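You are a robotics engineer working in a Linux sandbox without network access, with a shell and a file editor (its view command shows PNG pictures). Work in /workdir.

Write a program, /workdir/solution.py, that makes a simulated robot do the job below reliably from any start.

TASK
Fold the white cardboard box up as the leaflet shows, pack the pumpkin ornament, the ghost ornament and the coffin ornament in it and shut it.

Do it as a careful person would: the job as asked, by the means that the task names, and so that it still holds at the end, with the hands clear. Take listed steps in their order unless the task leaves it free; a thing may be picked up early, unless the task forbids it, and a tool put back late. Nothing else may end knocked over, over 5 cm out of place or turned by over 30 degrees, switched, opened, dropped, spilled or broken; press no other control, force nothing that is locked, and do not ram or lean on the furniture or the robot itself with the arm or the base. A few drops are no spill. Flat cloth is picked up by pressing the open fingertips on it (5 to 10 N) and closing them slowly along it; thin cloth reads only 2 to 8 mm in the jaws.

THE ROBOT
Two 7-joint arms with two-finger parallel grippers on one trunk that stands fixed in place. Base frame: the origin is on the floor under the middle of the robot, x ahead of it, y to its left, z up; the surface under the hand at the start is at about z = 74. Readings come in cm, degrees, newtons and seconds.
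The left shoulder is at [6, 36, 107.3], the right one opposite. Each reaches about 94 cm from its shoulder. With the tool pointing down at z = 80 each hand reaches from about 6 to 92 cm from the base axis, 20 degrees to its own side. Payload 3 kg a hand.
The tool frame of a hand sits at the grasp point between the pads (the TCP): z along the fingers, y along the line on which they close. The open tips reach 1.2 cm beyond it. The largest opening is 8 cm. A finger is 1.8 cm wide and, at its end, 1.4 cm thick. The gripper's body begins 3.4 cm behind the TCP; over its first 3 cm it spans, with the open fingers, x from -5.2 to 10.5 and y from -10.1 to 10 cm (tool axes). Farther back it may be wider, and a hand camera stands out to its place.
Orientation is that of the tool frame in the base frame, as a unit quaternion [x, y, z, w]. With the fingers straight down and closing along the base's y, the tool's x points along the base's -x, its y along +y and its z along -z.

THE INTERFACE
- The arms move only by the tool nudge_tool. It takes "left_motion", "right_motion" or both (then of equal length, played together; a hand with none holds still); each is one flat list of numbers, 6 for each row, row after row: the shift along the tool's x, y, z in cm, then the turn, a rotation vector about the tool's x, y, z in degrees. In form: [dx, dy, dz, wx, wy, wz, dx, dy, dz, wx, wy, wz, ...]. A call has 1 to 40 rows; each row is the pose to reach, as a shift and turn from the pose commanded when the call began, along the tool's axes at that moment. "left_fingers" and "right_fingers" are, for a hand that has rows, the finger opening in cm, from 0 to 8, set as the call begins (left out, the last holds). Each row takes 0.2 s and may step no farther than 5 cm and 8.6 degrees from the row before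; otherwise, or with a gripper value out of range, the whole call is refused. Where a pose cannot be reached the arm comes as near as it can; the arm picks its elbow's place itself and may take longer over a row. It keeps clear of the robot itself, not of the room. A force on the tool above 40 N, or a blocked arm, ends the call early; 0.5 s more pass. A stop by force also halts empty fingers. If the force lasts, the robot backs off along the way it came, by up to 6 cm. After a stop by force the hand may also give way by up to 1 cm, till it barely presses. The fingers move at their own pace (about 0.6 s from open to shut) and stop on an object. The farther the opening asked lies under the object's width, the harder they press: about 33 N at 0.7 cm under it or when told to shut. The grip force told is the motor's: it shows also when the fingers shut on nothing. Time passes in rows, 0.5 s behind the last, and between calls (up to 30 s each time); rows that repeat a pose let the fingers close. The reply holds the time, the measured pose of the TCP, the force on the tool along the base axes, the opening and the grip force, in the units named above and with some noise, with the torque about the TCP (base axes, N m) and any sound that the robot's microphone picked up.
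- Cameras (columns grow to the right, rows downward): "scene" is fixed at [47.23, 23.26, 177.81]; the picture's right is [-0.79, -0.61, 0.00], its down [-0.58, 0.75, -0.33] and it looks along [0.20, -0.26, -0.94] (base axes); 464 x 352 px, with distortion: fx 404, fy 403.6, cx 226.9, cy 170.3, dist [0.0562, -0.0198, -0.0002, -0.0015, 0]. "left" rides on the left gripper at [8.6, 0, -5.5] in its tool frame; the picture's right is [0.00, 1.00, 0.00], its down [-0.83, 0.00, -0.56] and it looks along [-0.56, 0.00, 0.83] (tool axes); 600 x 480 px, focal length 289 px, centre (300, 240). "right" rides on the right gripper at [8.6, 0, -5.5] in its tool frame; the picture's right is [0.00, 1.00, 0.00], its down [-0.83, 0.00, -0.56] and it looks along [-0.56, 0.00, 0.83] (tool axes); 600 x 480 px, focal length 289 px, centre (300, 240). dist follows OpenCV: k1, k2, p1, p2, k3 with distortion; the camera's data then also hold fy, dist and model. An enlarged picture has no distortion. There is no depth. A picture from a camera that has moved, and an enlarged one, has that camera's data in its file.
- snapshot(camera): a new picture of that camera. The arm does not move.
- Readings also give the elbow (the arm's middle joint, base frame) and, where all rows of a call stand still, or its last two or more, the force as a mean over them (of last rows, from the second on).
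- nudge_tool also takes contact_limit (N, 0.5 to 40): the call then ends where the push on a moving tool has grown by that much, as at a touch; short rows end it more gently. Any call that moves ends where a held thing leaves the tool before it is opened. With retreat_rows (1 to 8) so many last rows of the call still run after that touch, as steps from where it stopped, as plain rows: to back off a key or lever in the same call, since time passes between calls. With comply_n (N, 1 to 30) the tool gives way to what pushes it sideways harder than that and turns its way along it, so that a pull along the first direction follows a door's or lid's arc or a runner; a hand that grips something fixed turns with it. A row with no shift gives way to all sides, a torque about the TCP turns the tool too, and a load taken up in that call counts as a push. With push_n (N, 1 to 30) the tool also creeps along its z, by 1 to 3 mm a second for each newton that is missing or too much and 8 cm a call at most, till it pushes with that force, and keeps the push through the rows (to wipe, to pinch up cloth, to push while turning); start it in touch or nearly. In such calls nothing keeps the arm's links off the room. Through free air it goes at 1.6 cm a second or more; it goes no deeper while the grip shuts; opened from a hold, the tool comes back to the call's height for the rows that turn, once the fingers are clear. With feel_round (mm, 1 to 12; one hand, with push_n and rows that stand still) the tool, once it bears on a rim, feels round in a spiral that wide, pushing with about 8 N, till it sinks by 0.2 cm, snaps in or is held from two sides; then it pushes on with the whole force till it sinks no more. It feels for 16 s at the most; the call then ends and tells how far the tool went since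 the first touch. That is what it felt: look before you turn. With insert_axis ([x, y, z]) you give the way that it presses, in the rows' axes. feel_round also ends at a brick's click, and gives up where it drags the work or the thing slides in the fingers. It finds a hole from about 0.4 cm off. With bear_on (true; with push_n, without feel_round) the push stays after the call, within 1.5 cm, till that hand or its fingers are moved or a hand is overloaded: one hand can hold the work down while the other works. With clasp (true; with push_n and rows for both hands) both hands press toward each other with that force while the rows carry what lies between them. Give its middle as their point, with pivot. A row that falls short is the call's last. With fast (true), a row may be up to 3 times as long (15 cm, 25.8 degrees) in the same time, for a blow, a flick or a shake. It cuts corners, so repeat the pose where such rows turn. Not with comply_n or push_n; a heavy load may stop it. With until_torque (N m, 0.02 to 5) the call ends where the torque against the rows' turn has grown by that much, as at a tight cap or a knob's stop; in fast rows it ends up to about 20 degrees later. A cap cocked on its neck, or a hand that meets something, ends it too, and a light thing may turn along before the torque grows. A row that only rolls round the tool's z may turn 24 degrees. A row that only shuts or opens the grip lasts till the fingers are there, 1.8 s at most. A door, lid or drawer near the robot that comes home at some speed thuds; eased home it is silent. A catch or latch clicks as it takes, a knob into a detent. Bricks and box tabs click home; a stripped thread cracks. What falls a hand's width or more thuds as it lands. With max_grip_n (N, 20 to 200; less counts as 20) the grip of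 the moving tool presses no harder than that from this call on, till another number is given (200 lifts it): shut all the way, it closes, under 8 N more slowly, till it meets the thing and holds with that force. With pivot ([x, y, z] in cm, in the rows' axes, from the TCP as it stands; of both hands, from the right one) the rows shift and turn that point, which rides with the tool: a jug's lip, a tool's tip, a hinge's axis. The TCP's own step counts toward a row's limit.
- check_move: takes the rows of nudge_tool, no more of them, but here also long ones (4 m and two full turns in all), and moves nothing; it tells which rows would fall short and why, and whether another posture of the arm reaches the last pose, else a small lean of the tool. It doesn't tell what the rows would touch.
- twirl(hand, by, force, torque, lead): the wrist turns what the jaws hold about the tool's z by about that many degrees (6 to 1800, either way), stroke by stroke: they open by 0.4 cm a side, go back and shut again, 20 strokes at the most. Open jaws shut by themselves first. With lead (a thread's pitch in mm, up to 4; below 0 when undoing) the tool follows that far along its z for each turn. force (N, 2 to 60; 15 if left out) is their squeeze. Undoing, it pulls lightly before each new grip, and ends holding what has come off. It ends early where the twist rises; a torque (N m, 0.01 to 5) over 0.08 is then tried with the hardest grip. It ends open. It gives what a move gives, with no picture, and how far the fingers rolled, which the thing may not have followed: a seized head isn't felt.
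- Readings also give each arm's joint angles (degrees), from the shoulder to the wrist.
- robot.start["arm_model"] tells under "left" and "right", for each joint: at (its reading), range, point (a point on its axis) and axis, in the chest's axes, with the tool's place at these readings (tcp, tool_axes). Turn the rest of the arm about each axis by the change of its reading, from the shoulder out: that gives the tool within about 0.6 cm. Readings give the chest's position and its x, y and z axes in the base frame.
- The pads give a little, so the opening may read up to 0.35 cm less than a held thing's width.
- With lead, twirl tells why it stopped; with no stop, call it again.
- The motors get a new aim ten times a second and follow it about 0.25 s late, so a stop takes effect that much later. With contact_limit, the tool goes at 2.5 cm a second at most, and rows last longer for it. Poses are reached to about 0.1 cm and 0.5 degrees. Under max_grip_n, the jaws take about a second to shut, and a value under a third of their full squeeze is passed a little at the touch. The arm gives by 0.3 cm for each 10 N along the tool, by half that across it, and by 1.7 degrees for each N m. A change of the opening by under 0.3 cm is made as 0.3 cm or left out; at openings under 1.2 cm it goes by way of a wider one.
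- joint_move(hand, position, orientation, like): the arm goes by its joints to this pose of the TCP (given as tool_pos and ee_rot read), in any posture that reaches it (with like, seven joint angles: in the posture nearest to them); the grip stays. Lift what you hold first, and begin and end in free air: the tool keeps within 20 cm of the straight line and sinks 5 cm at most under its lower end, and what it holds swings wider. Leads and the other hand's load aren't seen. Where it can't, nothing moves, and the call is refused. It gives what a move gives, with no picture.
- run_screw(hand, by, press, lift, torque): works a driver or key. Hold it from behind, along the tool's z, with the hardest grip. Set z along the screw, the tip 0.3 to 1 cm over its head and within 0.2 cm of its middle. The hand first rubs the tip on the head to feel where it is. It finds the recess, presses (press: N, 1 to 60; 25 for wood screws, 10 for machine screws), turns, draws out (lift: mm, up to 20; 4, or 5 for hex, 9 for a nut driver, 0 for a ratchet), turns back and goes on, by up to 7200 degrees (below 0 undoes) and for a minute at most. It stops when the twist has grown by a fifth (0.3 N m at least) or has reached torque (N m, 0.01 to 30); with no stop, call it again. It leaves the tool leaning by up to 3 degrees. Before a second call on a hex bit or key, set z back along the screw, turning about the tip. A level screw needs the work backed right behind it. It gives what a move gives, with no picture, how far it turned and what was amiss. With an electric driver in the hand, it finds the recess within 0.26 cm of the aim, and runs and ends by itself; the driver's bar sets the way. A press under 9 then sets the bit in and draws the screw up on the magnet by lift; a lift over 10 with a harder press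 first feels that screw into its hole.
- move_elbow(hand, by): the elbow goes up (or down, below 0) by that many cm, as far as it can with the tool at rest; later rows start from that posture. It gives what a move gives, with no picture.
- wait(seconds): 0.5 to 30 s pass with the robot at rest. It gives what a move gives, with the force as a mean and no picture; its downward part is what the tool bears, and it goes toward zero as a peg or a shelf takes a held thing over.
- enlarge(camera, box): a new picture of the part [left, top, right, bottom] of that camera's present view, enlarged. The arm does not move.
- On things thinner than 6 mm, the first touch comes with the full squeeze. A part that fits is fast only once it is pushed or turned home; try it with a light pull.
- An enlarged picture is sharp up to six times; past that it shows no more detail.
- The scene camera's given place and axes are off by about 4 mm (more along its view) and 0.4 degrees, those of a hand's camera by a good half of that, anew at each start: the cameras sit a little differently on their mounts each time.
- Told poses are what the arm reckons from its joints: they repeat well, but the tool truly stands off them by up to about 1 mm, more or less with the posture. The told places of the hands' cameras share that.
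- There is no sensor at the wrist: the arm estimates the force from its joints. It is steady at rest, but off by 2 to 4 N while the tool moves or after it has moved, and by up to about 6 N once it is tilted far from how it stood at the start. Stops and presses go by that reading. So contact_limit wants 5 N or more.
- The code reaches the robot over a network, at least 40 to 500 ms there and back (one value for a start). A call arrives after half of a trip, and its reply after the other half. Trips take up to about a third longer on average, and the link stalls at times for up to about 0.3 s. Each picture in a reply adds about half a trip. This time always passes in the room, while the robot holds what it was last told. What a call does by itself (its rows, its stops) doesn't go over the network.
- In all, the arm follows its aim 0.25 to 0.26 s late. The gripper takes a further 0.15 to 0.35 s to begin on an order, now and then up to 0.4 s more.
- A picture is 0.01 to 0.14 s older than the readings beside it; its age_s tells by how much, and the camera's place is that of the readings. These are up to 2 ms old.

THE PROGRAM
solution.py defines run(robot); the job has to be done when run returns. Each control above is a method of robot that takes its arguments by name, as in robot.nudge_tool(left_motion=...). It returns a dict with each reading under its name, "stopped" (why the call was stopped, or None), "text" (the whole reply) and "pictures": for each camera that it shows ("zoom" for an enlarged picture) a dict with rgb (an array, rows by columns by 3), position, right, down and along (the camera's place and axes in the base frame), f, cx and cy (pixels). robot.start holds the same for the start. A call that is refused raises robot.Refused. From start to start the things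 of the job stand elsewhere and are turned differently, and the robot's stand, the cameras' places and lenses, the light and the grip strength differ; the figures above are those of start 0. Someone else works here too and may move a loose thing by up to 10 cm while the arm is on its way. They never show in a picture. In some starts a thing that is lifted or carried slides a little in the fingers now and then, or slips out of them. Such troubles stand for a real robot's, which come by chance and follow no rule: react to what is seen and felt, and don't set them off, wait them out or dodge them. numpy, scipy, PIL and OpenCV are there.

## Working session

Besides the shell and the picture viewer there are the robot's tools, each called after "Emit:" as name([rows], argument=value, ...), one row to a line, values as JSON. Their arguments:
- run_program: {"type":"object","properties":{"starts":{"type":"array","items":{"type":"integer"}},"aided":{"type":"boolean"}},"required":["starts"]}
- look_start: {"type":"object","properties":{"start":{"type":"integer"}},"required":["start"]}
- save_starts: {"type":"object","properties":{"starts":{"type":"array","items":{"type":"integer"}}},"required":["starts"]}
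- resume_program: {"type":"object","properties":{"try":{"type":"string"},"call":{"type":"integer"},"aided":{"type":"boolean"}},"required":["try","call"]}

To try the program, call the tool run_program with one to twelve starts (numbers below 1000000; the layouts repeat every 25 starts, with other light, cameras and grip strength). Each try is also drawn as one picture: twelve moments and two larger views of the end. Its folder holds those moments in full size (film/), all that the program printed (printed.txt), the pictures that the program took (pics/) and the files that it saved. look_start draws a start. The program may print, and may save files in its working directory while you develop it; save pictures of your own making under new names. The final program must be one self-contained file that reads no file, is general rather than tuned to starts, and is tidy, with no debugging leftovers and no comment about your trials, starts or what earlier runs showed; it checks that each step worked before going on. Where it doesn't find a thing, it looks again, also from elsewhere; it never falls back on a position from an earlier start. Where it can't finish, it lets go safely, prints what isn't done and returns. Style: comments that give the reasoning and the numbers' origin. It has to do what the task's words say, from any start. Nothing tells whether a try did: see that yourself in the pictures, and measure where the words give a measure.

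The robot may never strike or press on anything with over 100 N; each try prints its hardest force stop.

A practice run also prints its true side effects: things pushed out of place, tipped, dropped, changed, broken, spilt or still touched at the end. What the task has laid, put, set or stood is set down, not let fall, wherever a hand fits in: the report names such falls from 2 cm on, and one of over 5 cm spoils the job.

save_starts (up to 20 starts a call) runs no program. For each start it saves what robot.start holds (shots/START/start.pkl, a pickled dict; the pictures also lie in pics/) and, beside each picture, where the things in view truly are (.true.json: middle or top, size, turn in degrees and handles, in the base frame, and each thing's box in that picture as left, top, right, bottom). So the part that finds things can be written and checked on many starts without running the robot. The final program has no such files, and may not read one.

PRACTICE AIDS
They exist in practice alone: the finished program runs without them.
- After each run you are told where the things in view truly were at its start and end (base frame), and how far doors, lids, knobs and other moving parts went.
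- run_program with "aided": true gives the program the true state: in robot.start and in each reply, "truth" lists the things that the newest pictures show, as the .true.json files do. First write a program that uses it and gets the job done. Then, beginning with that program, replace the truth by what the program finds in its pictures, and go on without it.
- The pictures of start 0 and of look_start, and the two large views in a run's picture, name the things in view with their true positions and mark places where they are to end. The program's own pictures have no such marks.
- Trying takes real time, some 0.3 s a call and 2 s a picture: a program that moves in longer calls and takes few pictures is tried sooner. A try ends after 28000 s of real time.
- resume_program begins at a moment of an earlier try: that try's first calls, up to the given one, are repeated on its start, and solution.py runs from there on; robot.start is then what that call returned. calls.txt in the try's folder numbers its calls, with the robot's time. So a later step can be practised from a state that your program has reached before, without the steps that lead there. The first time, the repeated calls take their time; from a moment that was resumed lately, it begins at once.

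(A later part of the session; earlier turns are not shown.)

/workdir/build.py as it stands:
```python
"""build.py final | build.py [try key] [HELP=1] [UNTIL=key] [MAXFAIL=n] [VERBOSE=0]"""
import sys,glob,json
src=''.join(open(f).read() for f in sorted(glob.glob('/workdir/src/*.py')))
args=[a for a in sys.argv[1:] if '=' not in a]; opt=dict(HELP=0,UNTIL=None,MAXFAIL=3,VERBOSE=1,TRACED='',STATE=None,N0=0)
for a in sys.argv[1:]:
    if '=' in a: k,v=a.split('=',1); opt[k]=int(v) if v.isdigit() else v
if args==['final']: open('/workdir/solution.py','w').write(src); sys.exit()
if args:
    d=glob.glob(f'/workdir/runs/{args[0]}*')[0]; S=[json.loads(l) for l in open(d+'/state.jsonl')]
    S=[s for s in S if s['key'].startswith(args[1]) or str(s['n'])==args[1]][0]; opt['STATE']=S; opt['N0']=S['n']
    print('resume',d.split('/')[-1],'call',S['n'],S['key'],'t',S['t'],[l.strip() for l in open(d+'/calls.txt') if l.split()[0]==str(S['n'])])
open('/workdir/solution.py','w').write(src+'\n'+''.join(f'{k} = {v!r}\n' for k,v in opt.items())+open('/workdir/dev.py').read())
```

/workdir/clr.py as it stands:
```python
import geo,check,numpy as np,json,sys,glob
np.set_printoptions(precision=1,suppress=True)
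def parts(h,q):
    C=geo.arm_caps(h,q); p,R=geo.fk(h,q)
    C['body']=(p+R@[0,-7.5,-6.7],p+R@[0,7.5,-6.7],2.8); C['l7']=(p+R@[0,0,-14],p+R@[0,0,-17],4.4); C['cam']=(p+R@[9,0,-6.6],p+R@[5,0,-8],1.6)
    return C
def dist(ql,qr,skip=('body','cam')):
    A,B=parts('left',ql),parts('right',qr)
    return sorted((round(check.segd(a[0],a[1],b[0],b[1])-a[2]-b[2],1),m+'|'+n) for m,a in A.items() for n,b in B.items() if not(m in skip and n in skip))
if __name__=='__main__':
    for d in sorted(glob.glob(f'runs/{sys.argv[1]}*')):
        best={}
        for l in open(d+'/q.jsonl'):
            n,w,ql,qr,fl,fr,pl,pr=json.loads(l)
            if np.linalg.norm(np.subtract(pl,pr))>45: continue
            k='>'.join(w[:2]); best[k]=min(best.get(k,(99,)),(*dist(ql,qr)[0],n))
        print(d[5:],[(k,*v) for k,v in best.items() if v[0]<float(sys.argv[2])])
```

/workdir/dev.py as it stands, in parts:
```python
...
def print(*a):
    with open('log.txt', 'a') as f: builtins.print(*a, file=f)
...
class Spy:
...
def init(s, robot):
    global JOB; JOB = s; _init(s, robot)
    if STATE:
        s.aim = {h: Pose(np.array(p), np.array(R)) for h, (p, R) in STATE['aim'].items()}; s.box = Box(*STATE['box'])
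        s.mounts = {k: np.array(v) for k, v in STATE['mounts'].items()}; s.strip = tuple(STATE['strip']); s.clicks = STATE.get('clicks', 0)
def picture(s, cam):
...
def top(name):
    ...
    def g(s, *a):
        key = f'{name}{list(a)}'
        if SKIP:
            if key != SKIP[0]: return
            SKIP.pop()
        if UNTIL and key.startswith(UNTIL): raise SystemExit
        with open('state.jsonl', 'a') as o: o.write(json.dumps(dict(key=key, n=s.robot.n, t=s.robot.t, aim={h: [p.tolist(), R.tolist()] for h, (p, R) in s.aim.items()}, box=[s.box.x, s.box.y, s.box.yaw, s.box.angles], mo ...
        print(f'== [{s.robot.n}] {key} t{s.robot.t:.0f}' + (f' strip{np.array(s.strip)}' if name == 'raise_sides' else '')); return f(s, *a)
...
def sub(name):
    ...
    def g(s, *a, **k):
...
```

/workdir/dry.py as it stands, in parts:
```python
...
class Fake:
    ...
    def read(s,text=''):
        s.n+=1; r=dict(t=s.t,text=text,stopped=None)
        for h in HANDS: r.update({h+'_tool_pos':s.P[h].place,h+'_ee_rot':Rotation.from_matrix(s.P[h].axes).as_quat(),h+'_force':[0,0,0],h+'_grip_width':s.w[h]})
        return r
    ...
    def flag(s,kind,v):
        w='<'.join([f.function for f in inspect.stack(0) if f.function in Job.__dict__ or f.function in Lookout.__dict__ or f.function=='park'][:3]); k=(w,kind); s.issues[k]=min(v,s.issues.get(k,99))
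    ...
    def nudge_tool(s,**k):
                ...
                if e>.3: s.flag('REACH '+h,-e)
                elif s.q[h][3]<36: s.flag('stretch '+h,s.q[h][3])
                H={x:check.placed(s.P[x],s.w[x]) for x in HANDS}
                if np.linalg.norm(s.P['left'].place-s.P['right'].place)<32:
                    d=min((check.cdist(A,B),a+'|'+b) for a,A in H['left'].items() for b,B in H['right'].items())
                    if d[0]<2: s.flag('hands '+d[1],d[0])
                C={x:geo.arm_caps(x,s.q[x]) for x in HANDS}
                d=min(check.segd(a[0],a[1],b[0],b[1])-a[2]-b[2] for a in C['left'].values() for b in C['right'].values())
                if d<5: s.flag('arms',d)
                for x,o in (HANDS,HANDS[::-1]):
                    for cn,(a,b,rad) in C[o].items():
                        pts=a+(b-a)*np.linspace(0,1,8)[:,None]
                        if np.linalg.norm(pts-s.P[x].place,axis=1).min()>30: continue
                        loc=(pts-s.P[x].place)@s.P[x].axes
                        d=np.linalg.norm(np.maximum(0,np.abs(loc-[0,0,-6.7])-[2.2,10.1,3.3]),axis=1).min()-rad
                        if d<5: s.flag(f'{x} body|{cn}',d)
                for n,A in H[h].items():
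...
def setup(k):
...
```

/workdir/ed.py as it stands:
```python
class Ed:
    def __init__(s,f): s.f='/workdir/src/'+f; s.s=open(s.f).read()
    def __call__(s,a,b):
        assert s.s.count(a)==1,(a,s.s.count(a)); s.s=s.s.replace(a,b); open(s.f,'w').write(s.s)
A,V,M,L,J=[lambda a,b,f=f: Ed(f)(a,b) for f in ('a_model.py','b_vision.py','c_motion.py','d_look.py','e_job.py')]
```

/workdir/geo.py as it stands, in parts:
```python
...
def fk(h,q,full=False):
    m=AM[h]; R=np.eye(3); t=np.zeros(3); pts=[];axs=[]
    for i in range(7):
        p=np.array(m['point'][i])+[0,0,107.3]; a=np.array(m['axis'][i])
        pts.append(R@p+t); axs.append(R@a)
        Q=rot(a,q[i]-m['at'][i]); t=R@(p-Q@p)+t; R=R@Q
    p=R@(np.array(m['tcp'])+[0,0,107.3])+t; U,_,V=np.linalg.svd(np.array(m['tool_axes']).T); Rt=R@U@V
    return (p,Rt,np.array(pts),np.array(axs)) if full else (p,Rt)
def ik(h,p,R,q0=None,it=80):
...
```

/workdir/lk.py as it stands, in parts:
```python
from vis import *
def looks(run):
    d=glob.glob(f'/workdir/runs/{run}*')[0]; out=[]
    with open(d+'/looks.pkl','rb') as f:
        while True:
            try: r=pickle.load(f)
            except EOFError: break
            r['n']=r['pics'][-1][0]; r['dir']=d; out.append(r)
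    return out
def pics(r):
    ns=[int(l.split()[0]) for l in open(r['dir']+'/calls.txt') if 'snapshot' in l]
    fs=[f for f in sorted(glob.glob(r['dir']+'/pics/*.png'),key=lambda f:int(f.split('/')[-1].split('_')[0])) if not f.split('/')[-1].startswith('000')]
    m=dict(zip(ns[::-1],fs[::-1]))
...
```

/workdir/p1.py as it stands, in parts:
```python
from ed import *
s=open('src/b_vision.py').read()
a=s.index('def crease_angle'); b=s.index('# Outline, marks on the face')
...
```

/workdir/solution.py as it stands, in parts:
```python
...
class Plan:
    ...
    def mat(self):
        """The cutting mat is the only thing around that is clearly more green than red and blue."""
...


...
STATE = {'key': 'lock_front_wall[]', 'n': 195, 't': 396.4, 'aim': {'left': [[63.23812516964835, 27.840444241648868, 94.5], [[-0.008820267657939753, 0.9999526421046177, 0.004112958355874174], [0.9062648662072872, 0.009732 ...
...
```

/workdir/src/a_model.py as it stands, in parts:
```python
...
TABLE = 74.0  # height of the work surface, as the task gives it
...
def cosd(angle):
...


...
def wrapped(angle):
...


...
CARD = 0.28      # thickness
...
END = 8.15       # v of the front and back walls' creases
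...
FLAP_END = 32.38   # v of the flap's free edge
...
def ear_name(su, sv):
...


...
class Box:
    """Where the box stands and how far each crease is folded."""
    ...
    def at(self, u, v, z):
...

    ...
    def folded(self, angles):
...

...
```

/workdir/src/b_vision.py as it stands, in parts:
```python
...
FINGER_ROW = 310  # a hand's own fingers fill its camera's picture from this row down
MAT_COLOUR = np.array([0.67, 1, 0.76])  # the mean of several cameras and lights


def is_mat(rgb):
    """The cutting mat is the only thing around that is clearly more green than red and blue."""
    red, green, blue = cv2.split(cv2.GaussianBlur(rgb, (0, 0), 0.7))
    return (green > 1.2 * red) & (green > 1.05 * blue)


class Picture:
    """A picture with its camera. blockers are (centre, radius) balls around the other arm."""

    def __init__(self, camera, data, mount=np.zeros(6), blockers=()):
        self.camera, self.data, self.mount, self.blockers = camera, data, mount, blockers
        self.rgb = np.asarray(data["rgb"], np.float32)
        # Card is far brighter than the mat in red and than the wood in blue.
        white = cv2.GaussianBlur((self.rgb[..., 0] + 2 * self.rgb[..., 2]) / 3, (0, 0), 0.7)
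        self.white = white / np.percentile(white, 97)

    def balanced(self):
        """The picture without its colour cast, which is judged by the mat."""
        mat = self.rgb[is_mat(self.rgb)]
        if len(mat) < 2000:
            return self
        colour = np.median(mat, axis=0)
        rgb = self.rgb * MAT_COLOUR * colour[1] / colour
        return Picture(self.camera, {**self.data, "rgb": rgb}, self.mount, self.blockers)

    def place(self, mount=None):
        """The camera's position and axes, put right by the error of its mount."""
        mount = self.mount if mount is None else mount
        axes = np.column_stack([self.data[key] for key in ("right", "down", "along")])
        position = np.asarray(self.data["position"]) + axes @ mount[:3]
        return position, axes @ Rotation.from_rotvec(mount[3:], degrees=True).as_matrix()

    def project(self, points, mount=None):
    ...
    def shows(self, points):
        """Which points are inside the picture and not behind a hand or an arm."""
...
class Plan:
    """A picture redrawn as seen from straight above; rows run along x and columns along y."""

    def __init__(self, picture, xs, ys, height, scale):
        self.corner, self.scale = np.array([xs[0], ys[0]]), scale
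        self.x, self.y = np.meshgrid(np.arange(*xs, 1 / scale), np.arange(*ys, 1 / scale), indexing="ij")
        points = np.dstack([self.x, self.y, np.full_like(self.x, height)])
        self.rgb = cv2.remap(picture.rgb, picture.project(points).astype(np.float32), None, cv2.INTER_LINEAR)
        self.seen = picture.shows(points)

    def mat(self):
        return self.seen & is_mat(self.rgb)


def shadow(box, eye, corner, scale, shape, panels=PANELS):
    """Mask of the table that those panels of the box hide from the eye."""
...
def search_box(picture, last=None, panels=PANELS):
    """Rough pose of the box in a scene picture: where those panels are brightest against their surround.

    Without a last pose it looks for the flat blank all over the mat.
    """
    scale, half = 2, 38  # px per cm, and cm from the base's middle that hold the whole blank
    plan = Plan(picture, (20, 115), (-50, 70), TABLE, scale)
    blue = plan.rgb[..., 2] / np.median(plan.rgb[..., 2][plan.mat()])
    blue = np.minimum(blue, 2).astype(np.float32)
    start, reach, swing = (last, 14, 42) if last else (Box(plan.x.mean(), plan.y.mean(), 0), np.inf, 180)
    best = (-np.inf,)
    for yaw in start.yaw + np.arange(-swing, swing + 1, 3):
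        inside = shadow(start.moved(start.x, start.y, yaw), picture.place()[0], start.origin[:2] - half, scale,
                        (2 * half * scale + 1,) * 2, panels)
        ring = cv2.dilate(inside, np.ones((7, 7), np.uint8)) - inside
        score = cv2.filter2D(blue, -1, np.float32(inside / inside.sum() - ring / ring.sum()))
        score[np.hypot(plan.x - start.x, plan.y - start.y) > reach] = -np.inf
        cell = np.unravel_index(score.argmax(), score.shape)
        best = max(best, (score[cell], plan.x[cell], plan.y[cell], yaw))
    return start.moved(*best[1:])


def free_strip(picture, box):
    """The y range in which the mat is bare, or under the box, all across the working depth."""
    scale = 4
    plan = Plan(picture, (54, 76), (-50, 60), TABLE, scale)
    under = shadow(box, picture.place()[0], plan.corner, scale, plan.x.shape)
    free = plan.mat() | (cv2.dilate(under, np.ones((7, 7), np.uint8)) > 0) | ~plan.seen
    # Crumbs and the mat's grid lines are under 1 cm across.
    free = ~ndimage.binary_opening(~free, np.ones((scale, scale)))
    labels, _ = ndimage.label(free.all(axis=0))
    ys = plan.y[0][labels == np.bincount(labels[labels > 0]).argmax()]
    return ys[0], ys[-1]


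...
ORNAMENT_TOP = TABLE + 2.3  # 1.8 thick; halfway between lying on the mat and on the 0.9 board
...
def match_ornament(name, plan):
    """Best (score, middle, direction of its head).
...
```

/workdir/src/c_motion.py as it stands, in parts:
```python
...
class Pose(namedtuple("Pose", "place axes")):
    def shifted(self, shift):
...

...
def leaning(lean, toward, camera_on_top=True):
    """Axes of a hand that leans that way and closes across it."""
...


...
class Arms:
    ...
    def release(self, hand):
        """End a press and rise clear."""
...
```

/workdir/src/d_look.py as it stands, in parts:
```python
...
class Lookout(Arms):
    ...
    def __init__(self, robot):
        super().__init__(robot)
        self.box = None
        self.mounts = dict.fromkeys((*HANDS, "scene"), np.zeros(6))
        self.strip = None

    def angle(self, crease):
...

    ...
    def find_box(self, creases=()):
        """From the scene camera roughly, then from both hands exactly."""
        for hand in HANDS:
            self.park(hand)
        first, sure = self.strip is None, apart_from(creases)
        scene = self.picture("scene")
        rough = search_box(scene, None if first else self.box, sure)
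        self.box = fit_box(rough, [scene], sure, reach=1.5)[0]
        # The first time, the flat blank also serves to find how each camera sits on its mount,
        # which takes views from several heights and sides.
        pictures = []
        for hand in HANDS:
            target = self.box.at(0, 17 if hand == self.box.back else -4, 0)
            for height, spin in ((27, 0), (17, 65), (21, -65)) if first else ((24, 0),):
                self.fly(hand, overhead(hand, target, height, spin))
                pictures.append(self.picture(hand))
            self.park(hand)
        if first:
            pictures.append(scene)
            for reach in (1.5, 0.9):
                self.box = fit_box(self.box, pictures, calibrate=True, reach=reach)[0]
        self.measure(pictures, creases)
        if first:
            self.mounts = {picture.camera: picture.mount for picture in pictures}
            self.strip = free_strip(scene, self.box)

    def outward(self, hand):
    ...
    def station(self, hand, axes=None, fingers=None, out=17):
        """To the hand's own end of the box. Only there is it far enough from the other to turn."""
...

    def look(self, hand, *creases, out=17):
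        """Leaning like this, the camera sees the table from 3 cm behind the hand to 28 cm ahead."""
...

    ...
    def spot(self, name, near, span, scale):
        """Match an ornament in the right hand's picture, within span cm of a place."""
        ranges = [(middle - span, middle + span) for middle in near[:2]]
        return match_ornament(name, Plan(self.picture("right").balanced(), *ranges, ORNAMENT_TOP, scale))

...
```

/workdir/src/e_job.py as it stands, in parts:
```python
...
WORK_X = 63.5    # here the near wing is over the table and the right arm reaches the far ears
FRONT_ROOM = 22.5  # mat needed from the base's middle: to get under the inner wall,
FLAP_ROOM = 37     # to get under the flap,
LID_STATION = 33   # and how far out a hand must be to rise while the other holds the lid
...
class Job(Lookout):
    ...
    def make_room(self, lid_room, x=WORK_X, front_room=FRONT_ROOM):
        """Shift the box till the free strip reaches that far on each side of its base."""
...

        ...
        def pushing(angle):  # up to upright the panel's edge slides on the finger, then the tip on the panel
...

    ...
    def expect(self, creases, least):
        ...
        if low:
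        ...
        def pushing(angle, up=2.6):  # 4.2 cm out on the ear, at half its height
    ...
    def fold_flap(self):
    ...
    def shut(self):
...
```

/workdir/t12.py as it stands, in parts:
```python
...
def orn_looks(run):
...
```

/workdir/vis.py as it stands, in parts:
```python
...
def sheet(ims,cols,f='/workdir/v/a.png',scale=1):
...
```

```bash
cd /workdir; cat > t15.py <<'E'
import json,numpy as np,glob,re,sys
for d in sorted(glob.glob(f'runs/{sys.argv[1]}*')):
    Q={}
    for l in open(d+'/q.jsonl'):
        n,w,ql,qr,fl,fr,pl,pr=json.loads(l); Q[n]=(np.array([pl,pr]),np.array([fl,fr]))
    o=[]
    for l in open(d+'/log.txt'):
        m=re.match(r'\s+\[(\d+)\] lift_edge (.*)',l)
        if not m: continue
        n=int(m[1]); h=np.linalg.norm(Q[n][0]-Q[n-1][0],axis=1).argmax()
        z=np.array([Q[k][0][h][2] for k in range(n-9,n-1) if k in Q]); i=max(j for j in range(1,len(z)) if z[j]-z[j-1]>.3)
        what=re.sub(r'off\[.*?\] ?','',m[2]).split(' ')[0]
        o.append(f"{what}:"+','.join(f'{100*(v-z[i-1]+.28):.0f}' for v in z[i+1:]))
    print(d[-3:],' '.join(o))
E
python3 t15.py 052
```

```text
100 NS=17:12,3,8 FS=19:16,3,12,12 WT=10:13,8,9 flap=16:9,9,8,7 fw=17:7,6,16 nw=15:4,12,13
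101 NS=16:15,2,3,3 FS=18:7,14,28,28 WT=10:10,6,7 flap=16:10,6,5,5 fw=18:7,12,24 nw=16:3,9,3
102 NS=17:12,4,5,6 FS=18:14,7,23
103 NS=17:7,7,5,5 FS=19:10,8,25 WT=11:7,5,4 flap=18:7,7,8 fw=18:7,5,30 WT=75:7,12,3
105 NS=16:1,10,8 :5,8,20,18,18 FS=18:16,2,13 WT=10:9,5,9
113 NS=16:8,1,10 FS=18:6,3,16 WT=9:9,8,8
116 NS=16:15,2,-1,-0 FS=18:5,10,25 WT=11:8,3,4 flap=18:4,14,12 fw=18:13,5,17 nw=15:5,11,7
118 NS=17:4,12,9 FS=19:9,5,18 WT=11:8,7,6 flap=17:10,13,9,8 fw=18:9,-0,14 nw=16:3,10,13
120 NS=17:8,4,5,5
122 NS=16:10,7,5 FS=18:4,3,13 WT=9:7,3,8 flap=18:7,13,12,12 fw=18:5,6,19 nw=15:8,2,4
```

```bash
cd /workdir; grep -h -m1 strip runs/052*/log.txt | sed 's/.*strip//' | tr '\n' ' '; cat > p2.py <<'E'
from ed import *
L('score > 0.5 else','score > 0.55 else'); L('score > 0.33 and','score > 0.45 and')
V('''    The score is 1 where colour, outline and face all agree, and about 0.5 where the outline
    doesn't show (white on white) or the face doesn't (face down).''','''    The score is 0.65 to 0.9 where colour, outline and face agree, and under 0.4 for the colour alone.''')
J('''upright has to be bent to 150 degrees or more. least is the smallest angle accepted afterwards.
Bend = namedtuple("Bend", "angle seconds least")
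SIDE_BEND = Bend(151, 7, 72)  # the ears' roots meet the floor, so a side stays at only 80 to 85
EAR_BEND = Bend(160, 3, 80)
WING_BEND = Bend(168, 5, 85)
# The lid has no catch. Bent no further than this, the flap stays at about 62 degrees and
# springs against the inner wall hard enough to hold the lid shut.
FLAP_BEND = Bend(112, 3, 48)
''','''upright has to be bent to 150 degrees or more. It then springs back to rest; under least it is redone.
Bend = namedtuple("Bend", "angle seconds rest least")
SIDE_BEND = Bend(151, 7, 83, 72)  # the ears' roots meet the floor, so a side goes no further
EAR_BEND = Bend(160, 3, 90, 80)
WING_BEND = Bend(168, 5, 94, 85)
# The lid has no catch. Bent no further than this, the flap springs against the inner wall
# hard enough to hold the lid shut.
FLAP_BEND = Bend(112, 3, 62, 48)
''')
J('''WORK_X = 63.5    # here the near wing is over the table and the right arm reaches the far ears
''','''WALL_X = 61      # of the base's middle: here the left arm reaches the far side's edge,
WING_X = 63.5    # and here the near wing's edge is still over the table
''')
J('''    def make_room(self, lid_room, x=WORK_X, front_room=FRONT_ROOM):
        """Shift the box till the free strip reaches that far on each side of its base."""
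        right, left = (front_room, lid_room)[::self.box.lid_side]
        # Where the strip is too narrow, the left is the side to give: the mat ends before the shirts begin.
        y = max(min(self.box.y, self.strip[1] - left), self.strip[0] + right)
''','''    def make_room(self, x, y, front_room, lid_room):
        """Shift the box as near to (x, y) as leaves that much of the free strip on each side of its middle."""
        right, left = (front_room, lid_room)[::self.box.lid_side]
        # Where the strip is too narrow, the left is the side to give: the mat ends before the shirts begin.
        y = max(min(y, self.strip[1] - left), self.strip[0] + right)
''')
J('''        self.make_room(FLAP_END + 1)
''','''        self.make_room(WALL_X, max(self.box.y, 10), FRONT_ROOM, FLAP_END + 1)  # y for the left arm's sake
''')
J('''        # A lid to the left is brought as near the robot's middle as can be, where the arms have most room.
        self.make_room(FLAP_ROOM if self.box.lid_side < 0 else np.inf, front_room=END + 5)
''','''        # The arms have most room with the lid before the robot's middle.
        self.make_room(WING_X, -20 * self.box.lid_side, END + 5, FLAP_ROOM)
''')
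J('WORK_X - 4.5, WORK_X','WALL_X - 2, WING_X')
J('''at(length * cosd(70) + 0.5, length + 1), hold=1)
''','''at(length * cosd(70) + 0.5, length + 1), hold=1)
        self.box = self.box.folded({name: bend.rest})
''')
J('''pushing(70, 7), hold=1)
''','''pushing(70, 7), hold=1)
        self.box = box.folded({ear_name(su, sv): EAR_BEND.rest})
''')
J('''.shifted(box.v), hold=1)
''','''.shifted(box.v), hold=1)
        self.box = box.folded({"flap": FLAP_BEND.rest})
''')
J('''        axes = leaning(22, box.v)
''','''        axes = gate.axes
''')
J('''gate = Pose(box.at(su * 11, 31, 6.5), leaning(30, box.v))
        axes = gate.axes
''','''axes = leaning(32, box.v)  # which also keeps the two wrists apart
        gate = Pose(box.at(su * 11, 31, 6.5), axes)
''')
J('''        if self.angle("flap") < FLAP_BEND.least:
            self.fold_flap()
        wings''','''        wings''')
J('''        self.station(back, out=LID_STATION)
        self.release(front)
        self.station(front)
        self.look(back, "flap", *wings, out=LID_STATION)
        self.expect(["flap"], FLAP_BEND.least)
        self.expect(wings, WING_BEND.least)
''','''        self.look(back, *wings, out=LID_STATION)
        self.expect(wings, WING_BEND.least)  # now, since a bent flap would be in the leaning hand's way
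        if self.angle("flap") < FLAP_BEND.least:
            self.fold_flap()
        self.look(back, "flap", out=LID_STATION)
        self.release(front)
        self.station(front)
        self.expect(["flap"], FLAP_BEND.least)
''')
J('''        self.look(front, "lid")
''','''        self.look(front, "lid", out=26)
''')
E
python3 p2.py; sed -n 60,110p dry.py
```

```text
[-16.   42.5] [-14.    42.25] [-12.    42.25] [-12.75  42.  ] [-23.25  31.  ] [-11.5  -0.5] [-18.25  42.25] [-21.75  37.25] [-16.    41.75] [-14.75  42.25]     def joint_move(s,hand,like,**k): s.t+=2; s.q[hand]=geo.ik(hand,*s.P[hand],like,200)[0]; return s.read()
    def move_elbow(s,**k): return s.read()
    def check_move(s,**k):
        (key,m),=k.items(); h=key.split('_')[0]
        return s.read('every row is in reach' if all(s.ik(h,r,s.q[h])[1]<.3 for r in s.rows(h,m)) else 'no')
REST={'side':83,'ear':90,'wing':93,'flap':62,'front wall':90,'lid':92,'back wall':22}
def setup(k):
    T=truth0(k); b=T['white cardboard box']; g=globals(); at={}
    g['search_box']=lambda *a: Box(*b['centre'][:2],b['yaw']); g['fit_box']=g['locate']=lambda box,*a,**k:(box,1)
    g['crease_angle']=lambda box,p,n:[v for key,v in REST.items() if n.endswith(key)][0]
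    gh=T['ghost ornament']; yr=gh['centre'][1]+4.5+13*abs(cosd(gh['yaw'])); yl={5:32,17:32,18:37,19:37,21:37}.get(k,42)
    g['free_strip']=lambda *a:(yr,yl)
    Job.picture=lambda s,c: type('P',(),dict(camera=c,mount=0)); Job.feel=lambda s,h,p,d:(s.move(h,p.up(-.3)),p.place[2]-.3)[1]
    Job.press=lambda s,h,p,f,touching=False: s.move(h,p); Job.lag=lambda s,h: np.zeros(3) if inspect.stack(0)[1].function!='lift_edge' or 'missing' not in open('/workdir/src/e_job.py').read() or 'bite' not in inspect.stack(0)[1].frame.f_locals else inspect.stack(0)[1].frame.f_locals['flat']*.33
    def spot(s,name,near,span,scale):
        t=T[name+' ornament']
        if inspect.stack(0)[1].function=='inspect' and inspect.stack(0)[2].function=='pack': return 1,near,None
        at['w']=ORNAMENTS[name].width; return 1,np.array([*t['centre'][:2],ORNAMENT_TOP]),np.array([-sind(t['yaw']),cosd(t['yaw']),0])
    Job.spot=spot; Job.opening=lambda s,h: at.get('w',0)
_i=Job.__init__
def init(s,r):
    global JOB; JOB=s; _i(s,r)
Job.__init__=init
for k in map(int,sys.argv[1:]):
    setup(k); f=Fake(k); run(f); print('start',k,'calls',f.n,'t',round(f.t),'strip',np.array(JOB.strip),'end',JOB.box.origin)
    for (w,kind),v in f.issues.items(): print(f'   {kind} {v:.1f} @{w}')
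```

```bash
cd /workdir; cat > t16.py <<'E'
from lk import *
import sys
ims=[]
for run in sys.argv[1:]:
    r=looks(run)[0]; p=pics(r)[-1]; x,y,yaw,A=r['true']; box=Box(x,y,yaw)
    plan = Plan(p, (54, 76), (-50, 60), TABLE, 4); under = shadow(box, p.place()[0], plan.corner, 4, plan.x.shape)
    free = plan.mat() | (cv2.dilate(under, np.ones((7, 7), np.uint8)) > 0) | ~plan.seen
    im=np.uint8(plan.rgb); im2=im.copy(); im2[~free]=(255,0,0); im2[~plan.seen]=(0,0,255); ims+=[cv2.resize(im,None,fx=1.4,fy=1.4),cv2.resize(im2,None,fx=1.4,fy=1.4)]; print(run,free_strip(p,box))
sheet(ims,2)
E
python3 t16.py 052_start113 052_start105 052_start120 052_start118
```

```text
052_start113 (np.float64(-11.5), np.float64(-0.5))
052_start105 (np.float64(-23.25), np.float64(31.0))
052_start120 (np.float64(-16.0), np.float64(41.75))
052_start118 (np.float64(-21.75), np.float64(37.25))
```

View /workdir/v/a.png

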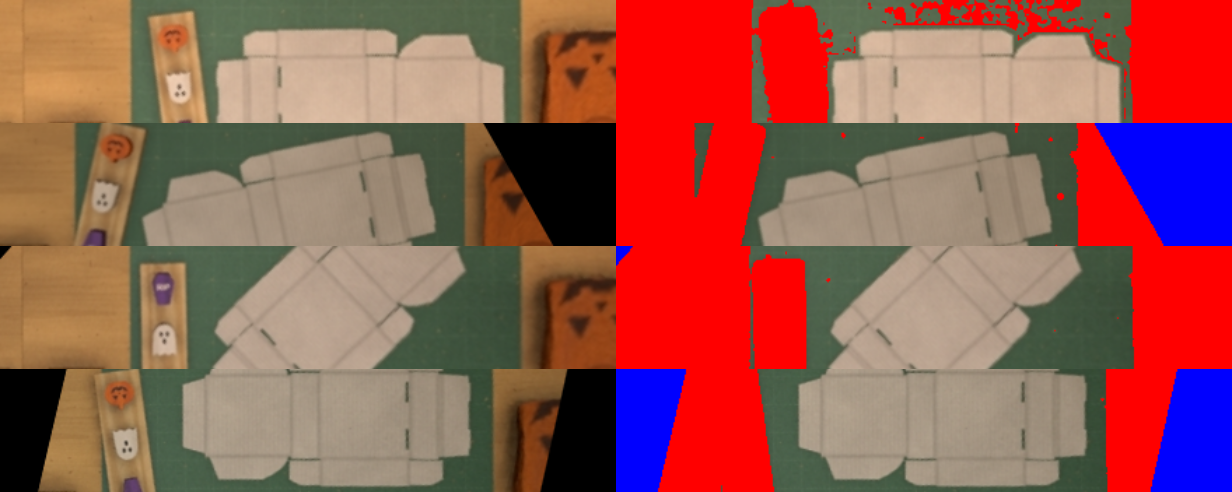

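```bash
cd /workdir; cat > p3.py <<'E'
from ed import *
s=open('src/b_vision.py').read()
V(s[s.index('def is_mat'):s.index('class Picture')],'')
V(s[s.index('\n    def balanced'):s.index('\n    def place')],'')
V('MAT_COLOUR = np.array([0.67, 1, 0.76])  # the mean of several cameras and lights\n','')
V('''    def mat(self):
        return self.seen & is_mat(self.rgb)
''','')
V('''height, scale):
        self.corner''','''height, scale, tint=1):
        self.corner''')
V('''        self.rgb = cv2.remap(picture.rgb, picture.project(points).astype(np.float32), None, cv2.INTER_LINEAR)
        self.seen = picture.shows(points)

''','''        self.rgb = cv2.remap(picture.rgb, np.float32(picture.project(points)), None, cv2.INTER_LINEAR) / tint
        self.seen = picture.shows(points)


def card_tint(box, pictures):
    """The colour cast of these pictures of the flat blank, which is white."""
    points = np.array([box.at(u, v, CARD) for u in range(-6, 7, 2) for v in range(-6, 27, 2)])
    colour = np.median(np.concatenate([
        picture.rgb[tuple(np.int32(picture.project(points)[picture.shows(points)]).T[::-1])]
        for picture in pictures]), axis=0)
    return colour / colour.mean()
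''')
V('''    blue = plan.rgb[..., 2] / np.median(plan.rgb[..., 2][plan.mat()])
    blue = np.minimum(blue, 2).astype(np.float32)
''','''    _, green, blue = cv2.split(plan.rgb)
    greenness = np.where(plan.seen & (green > blue), green / (plan.rgb[..., 0] + 10), 0)
    mat = greenness > np.percentile(greenness[plan.seen], 90)
    blue = np.minimum(blue / np.median(blue[mat]), 2)  # so that nothing counts for more than card does
''')
V('def free_strip(picture, box):','def free_strip(picture, box, tint):')
V('(-50, 60), TABLE, scale)\n','(-50, 60), TABLE, scale, tint)\n')
V('''    free = plan.mat() | (cv2''','''    red, green, blue = cv2.split(cv2.GaussianBlur(plan.rgb, (0, 0), 0.7))
    mat = (green > 1.2 * red) & (green > blue)  # green/red is about 1.55 on it and 0.8 on wood
    free = mat | (cv2''')
L('''Plan(self.picture("right").balanced(), *ranges, ORNAMENT_TOP, scale)''','''Plan(self.picture("right"), *ranges, ORNAMENT_TOP, scale, self.tint)''')
L('''        self.strip = None
''','''        self.strip = self.tint = None
''')
L('''            self.strip = free_strip(scene, self.box)
''','''            self.tint = card_tint(self.box, [picture for picture in pictures if picture.camera == "right"])
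            self.strip = free_strip(scene, self.box, card_tint(self.box, [scene]))
''')
s=open('dev.py').read()
s=s.replace("s.clicks = STATE.get('clicks', 0)","s.clicks = STATE.get('clicks', 0); s.tint = np.array(STATE.get('tint', [1.08, 1, .92]))").replace("clicks=s.clicks)","clicks=s.clicks, tint=s.tint.tolist())")
open('dev.py','w').write(s)
s=open('dry.py').read()
s=s.replace("g['free_strip']=","g['card_tint']=lambda *a:1; g['free_strip']=").replace("Job.opening=lambda s,h: at.get('w',0)","Job.opening=lambda s,h: at.get('w',0); Job.clicks=property(lambda s:2*('w2' in at),lambda s,v:0); st=SEAT; Job.seat_tabs=lambda s:(st(s),at.update(w2=1))").replace("def setup(k):","SEAT=Job.seat_tabs\ndef setup(k):")
s=s.replace("if d<5: s.flag('arms',d)","if d<7: s.flag('arms',d)")
open('dry.py','w').write(s)
E
python3 p3.py; cat > t13.py <<'E'
from t12 import *
for run in sorted(glob.glob('runs/05[02]*')):
    o=[]; r=looks(run[5:])[0]; P=pics(r); x,y,yaw,A=r['true']; box=Box(x,y,yaw)
    tint=card_tint(box,[p for p in P if p.camera=='right']); st=card_tint(box,P[-1:]); b=search_box(P[-1])
    pl=Plan(P[-1],(54,76),(-10,30),TABLE,2,st).rgb.reshape(-1,3); q=pl[:,1]/pl[:,0]
    for n,name,s,c,yaw_,p in orn_looks(run[5:]):
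        near=np.linalg.norm(p.place()[0]-c)<20; ctr=c if near else np.array([68,-25,0]); span,sc=(8,10) if near else (22,6)
        sc_,m,h=match_ornament(name,Plan(p,*[(k-span,k+span) for k in ctr[:2]],ORNAMENT_TOP,sc,tint))
        e=np.linalg.norm((m-c)[:2]); a=(np.degrees(np.arctan2(h[1],h[0]))-90-yaw_+90)%180-90
        if sc_>.3 and len(o)<9: o.append(f'{name[0]}{"N" if near else "f"}{sc_:.2f}'+(f'!{e:.1f}' if e>.5 else '')+(f'@{a:.0f}' if abs(a)>6 and e<2 else ''))
    print(run[9:],tint[::2],st[::2],f'{np.median(q[q>1.1]):.2f}',np.array(free_strip(P[-1],box,st)),np.round([b.x-x,b.y-y,wrapped(b.yaw-yaw)]),*o)
E
python3 t13.py; (python3 dry.py 22 20 > v/d1.txt &) ; python3 dry.py 13 0; cat v/d1.txt
```

```text
start0 [1.08 0.92] [1.11 0.9 ] 1.42 [-15.75  42.5 ] [ 0. -0. -1.] gf0.90 gN0.90 cf0.78 cN0.79 pf0.80 pN0.79 pf0.33!62.1 pf0.32!61.2 pN0.81
start13 [1.06 0.95] [1.08 0.93] 1.43 [-12.75  42.25] [ 0.  0. -1.]
start15 [1.14 0.87] [1.12 0.88] 1.42 [-19.   42.5] [ 0.  0. -1.] gf0.90 gN0.88 gf0.36!18.5 gf0.37!36.5 gf0.38!38.0 gf0.37!18.6 gf0.33!25.5 gf0.33!24.6 gf0.37!23.0
start100 [1.05 0.94] [1.06 0.92] 1.43 [-16.   42.5] [ 0. -0. -1.] gf0.90 gN0.86 gN0.75 cf0.78 cN0.78 cN0.73 pf0.79 pN0.79 pN0.81
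start101 [1.1  0.92] [1.05 0.94] 1.42 [-14.   42.5] [-0. -0.  1.] gf0.88 gN0.89 gN0.70 cf0.78 cN0.81 cN0.79 pf0.63@10 pN0.80 pN0.81
start102 [1.08 0.91] [1.09 0.9 ] 1.45 [-12.    42.25] [0. 0. 0.]
start103 [1.1  0.89] [1.08 0.91] 1.48 [-12.75  42.25] [-0.  0.  1.] gf0.88 gN0.88
start105 [1.12 0.87] [1.13 0.87] 1.41 [-23.5   32.25] [ 0. -0.  1.]
start113 [1.09 0.91] [1.16 0.85] 1.41 [-12.5   42.25] [-0.  0.  0.]
start116 [1.08 0.91] [1.09 0.91] 1.43 [-18.5  42.5] [-0.  0.  0.] gf0.90 gN0.85 gf0.83 gN0.88 gN0.72 cf0.81 cN0.74 cN0.75 pf0.76
start118 [1.11 0.88] [1.11 0.88] 1.42 [-22.   37.5] [-0.  0.  0.] gf0.91 gN0.88 gN0.78 cf0.79 cN0.81 cN0.80 pf0.34!26.0 pf0.34!24.3 pf0.32!24.9
start120 [1.14 0.87] [1.14 0.87] 1.46 [-16.25  42.25] [-0. -0. -1.]
start122 [1.07 0.91] [1.14 0.86] 1.43 [-15.25  42.5 ] [ 0. -0.  0.]
The box is folded, packed and shut.
start 13 calls 395 t 840 strip [-12.  42.] end [63.5  1.1 74. ]
   arms 6.7 @bend_inward<raise_side<raise_sides
   body|far side 0.2 @fold_ears
   body|near side 0.2 @fold_ears
   hands cam|block 1.7 @fold_ear<fold_ears
   arms 4.6 @fold_ear<fold_ears
   hands block|cam 1.7 @fold_ear<fold_ears
   arms 4.9 @square_sides<lock_front_wall
   body|far side 0.2 @square_sides<lock_front_wall
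   body|near side 0.2 @square_sides<lock_front_wall
   arms 4.9 @station<look<lock_front_wall
   hands block|body 0.5 @roll_front_wall<lock_front_wall
   arms 3.3 @roll_front_wall<lock_front_wall
   hands body|body 0.3 @roll_front_wall<lock_front_wall
   hands block|body 0.5 @seat_tabs<lock_front_wall
   arms 3.6 @seat_tabs<lock_front_wall
   hands body|cam 1.5 @fold_wing<fold_lid_panels
   hands body|cam 1.5 @lift_edge<bend_inward<fold_wing
   hands body|cam 1.5 @bend_inward<fold_wing<fold_lid_panels
   arms 5.8 @lift_edge<bend_inward<fold_wing
   arms 5.9 @bend_inward<fold_wing<fold_lid_panels
   hands body|cam 0.4 @lift_edge<fold_flap<fold_lid_panels
The box is folded, packed and shut.
start 0 calls 406 t 861 strip [-15.7  42. ] end [59.5 17.3 74. ]
   arms 6.7 @bend_inward<raise_side<raise_sides
   body|far side 0.2 @fold_ears
   body|near side 0.2 @fold_ears
   arms 5.0 @fold_ear<fold_ears
   hands block|cam 1.7 @fold_ear<fold_ears
   hands cam|block 1.7 @fold_ear<fold_ears
   body|far side 0.2 @square_sides<lock_front_wall
   body|near side 0.2 @square_sides<lock_front_wall
   hands body|block 1.0 @roll_front_wall<lock_front_wall
   hands body|body 0.3 @roll_front_wall<lock_front_wall
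   arms 6.9 @roll_front_wall<lock_front_wall
   hands body|block 0.6 @seat_tabs<lock_front_wall
   hands cam|body 1.5 @fold_wing<fold_lid_panels
   hands cam|body 1.5 @lift_edge<bend_inward<fold_wing
   arms 6.1 @bend_inward<fold_wing<fold_lid_panels
   hands cam|body 1.5 @bend_inward<fold_wing<fold_lid_panels
   right body|wrist 3.8 @lift_edge<fold_flap<fold_lid_panels
   right body|plate 4.5 @lift_edge<fold_flap<fold_lid_panels
   hands cam|body 0.3 @lift_edge<fold_flap<fold_lid_panels
   arms 6.5 @press_lid_home<shut
   arms 6.6 @shut
The box is folded, packed and shut.
start 22 calls 395 t 838 strip [-11.8  42. ] end [63.5  1.3 74. ]
   arms 6.8 @bend_inward<raise_side<raise_sides
   body|far side 0.2 @fold_ears
   body|near side 0.2 @fold_ears
   hands cam|block 1.7 @fold_ear<fold_ears
   arms 4.7 @fold_ear<fold_ears
   hands block|cam 1.7 @fold_ear<fold_ears
   arms 5.2 @square_sides<lock_front_wall
   body|far side 0.2 @square_sides<lock_front_wall
   body|near side 0.2 @square_sides<lock_front_wall
   arms 5.2 @station<look<lock_front_wall
   hands block|body 0.5 @roll_front_wall<lock_front_wall
   arms 3.5 @roll_front_wall<lock_front_wall
   hands body|body 0.3 @roll_front_wall<lock_front_wall
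   hands block|body 0.5 @seat_tabs<lock_front_wall
   arms 3.7 @seat_tabs<lock_front_wall
   hands body|cam 1.5 @fold_wing<fold_lid_panels
   hands body|cam 1.5 @lift_edge<bend_inward<fold_wing
   hands body|cam 1.5 @bend_inward<fold_wing<fold_lid_panels
   arms 5.9 @lift_edge<bend_inward<fold_wing
   arms 5.9 @bend_inward<fold_wing<fold_lid_panels
   hands body|cam 0.4 @lift_edge<fold_flap<fold_lid_panels
The box is folded, packed and shut.
start 20 calls 396 t 839 strip [-16.2  42. ] end [63.5 -3.  74. ]
   arms 6.7 @bend_inward<raise_side<raise_sides
   body|far side 0.2 @fold_ears
   body|near side 0.2 @fold_ears
   hands cam|block 1.7 @fold_ear<fold_ears
   arms 4.1 @fold_ear<fold_ears
   hands block|cam 1.7 @fold_ear<fold_ears
   arms 5.0 @square_sides<lock_front_wall
   body|far side 0.2 @square_sides<lock_front_wall
   body|near side 0.2 @square_sides<lock_front_wall
   arms 5.0 @station<look<lock_front_wall
   hands block|body 1.0 @roll_front_wall<lock_front_wall
   hands body|body 0.3 @roll_front_wall<lock_front_wall
   arms 3.3 @roll_front_wall<lock_front_wall
   hands block|body 0.6 @seat_tabs<lock_front_wall
   arms 3.6 @seat_tabs<lock_front_wall
   hands body|cam 1.5 @fold_wing<fold_lid_panels
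   hands body|cam 1.5 @lift_edge<bend_inward<fold_wing
   hands body|cam 1.5 @bend_inward<fold_wing<fold_lid_panels
   arms 5.3 @lift_edge<bend_inward<fold_wing
   arms 5.2 @bend_inward<fold_wing<fold_lid_panels
   hands body|cam 0.3 @lift_edge<fold_flap<fold_lid_panels
```

```bash
cd /workdir; sed -i 's/green\/red is about 1.55 on it/green\/red is about 1.43 on it/' src/b_vision.py; cat > t17.py <<'E'
from clr import *
def swing(h,q,d):
    p,R=geo.fk(h,q); q=np.array(q,float)
    for _ in range(10):
        q[0]-=d/10; q[2]+=d/10; q,e=geo.ik(h,p,R,q,40)
    return q
for run,ns in (('052_start122',(241,339)),):
  for l in open(f'runs/{run}/q.jsonl'):
    n,w,ql,qr,fl,fr,pl,pr=json.loads(l)
    if n in ns:
      for dl,dr in ((0,0),(0,40),(0,-40),(40,0),(-40,0),(40,40)):
        a,b=swing('left',ql,dl),swing('right',qr,dr)
        print(n,dl,dr,a.round().astype(int),b.round().astype(int),geo.fk('left',a,True)[2][3].round(),geo.fk('right',b,True)[2][3].round(),[(float(a),b) for a,b in dist(a,b) if b.count('wrist')+b.count('plate')+b.count('fore')==2][:1])
E
python3 t17.py
```

```text
241 0 0 [-21  51  40 114  -2  19 -82] [ 26  44   9 104  -7  31  38] [ 34.  41. 122.] [ 30. -22. 124.] [(9.5, 'wrist|wrist')]
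241 0 40 [-21  51  40 114  -2  19 -82] [ 10  48  27 103 -30  35  53] [ 34.  41. 122.] [ 33. -28. 123.] [(11.8, 'wrist|wrist')]
241 0 -40 [-21  51  40 114  -2  19 -82] [ 44  44  -9 103  16  32  23] [ 34.  41. 122.] [ 27. -18. 124.] [(6.9, 'wrist|wrist')]
241 40 0 [-27  55  44 114 -17  20 -72] [ 26  44   9 104  -7  31  38] [ 35.  44. 121.] [ 30. -22. 124.] [(10.8, 'wrist|wrist')]
241 -40 0 [-13  47  33 114  15  19 -94] [ 26  44   9 104  -7  31  38] [ 34.  38. 124.] [ 30. -22. 124.] [(8.3, 'wrist|wrist')]
241 40 40 [-27  55  44 114 -17  20 -72] [ 10  48  27 103 -30  35  53] [ 35.  44. 121.] [ 33. -28. 123.] [(13.1, 'wrist|wrist')]
339 0 0 [-10  32  24 129  30  19  71] [28 61 16 79 46 24 83] [ 29.  37. 130.] [ 33. -19. 116.] [(4.7, 'wrist|wrist')]
339 0 40 [-10  32  24 129  30  19  71] [18 64 29 82 25 19 95] [ 29.  37. 130.] [ 35. -23. 114.] [(6.0, 'wrist|wrist')]
339 0 -40 [-10  32  24 129  30  19  71] [44 60 -6 77 70 35 75] [ 29.  37. 130.] [ 29. -15. 116.] [(4.1, 'wrist|wrist')]
339 40 0 [-23  36  34 131  10  16  85] [28 61 16 79 46 24 83] [ 30.  41. 129.] [ 33. -19. 116.] [(6.7, 'wrist|wrist')]
339 -40 0 [ 13  30   2 127  52  26  57] [28 61 16 79 46 24 83] [ 28.  31. 131.] [ 33. -19. 116.] [(3.1, 'wrist|wrist')]
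339 40 40 [-23  36  34 131  10  16  85] [18 64 29 82 25 19 95] [ 30.  41. 129.] [ 35. -23. 114.] [(7.8, 'wrist|wrist')]
```

```bash
cd /workdir
python3 build.py HELP=0 VERBOSE=0 MAXFAIL=2
```

```text
(no output)
```

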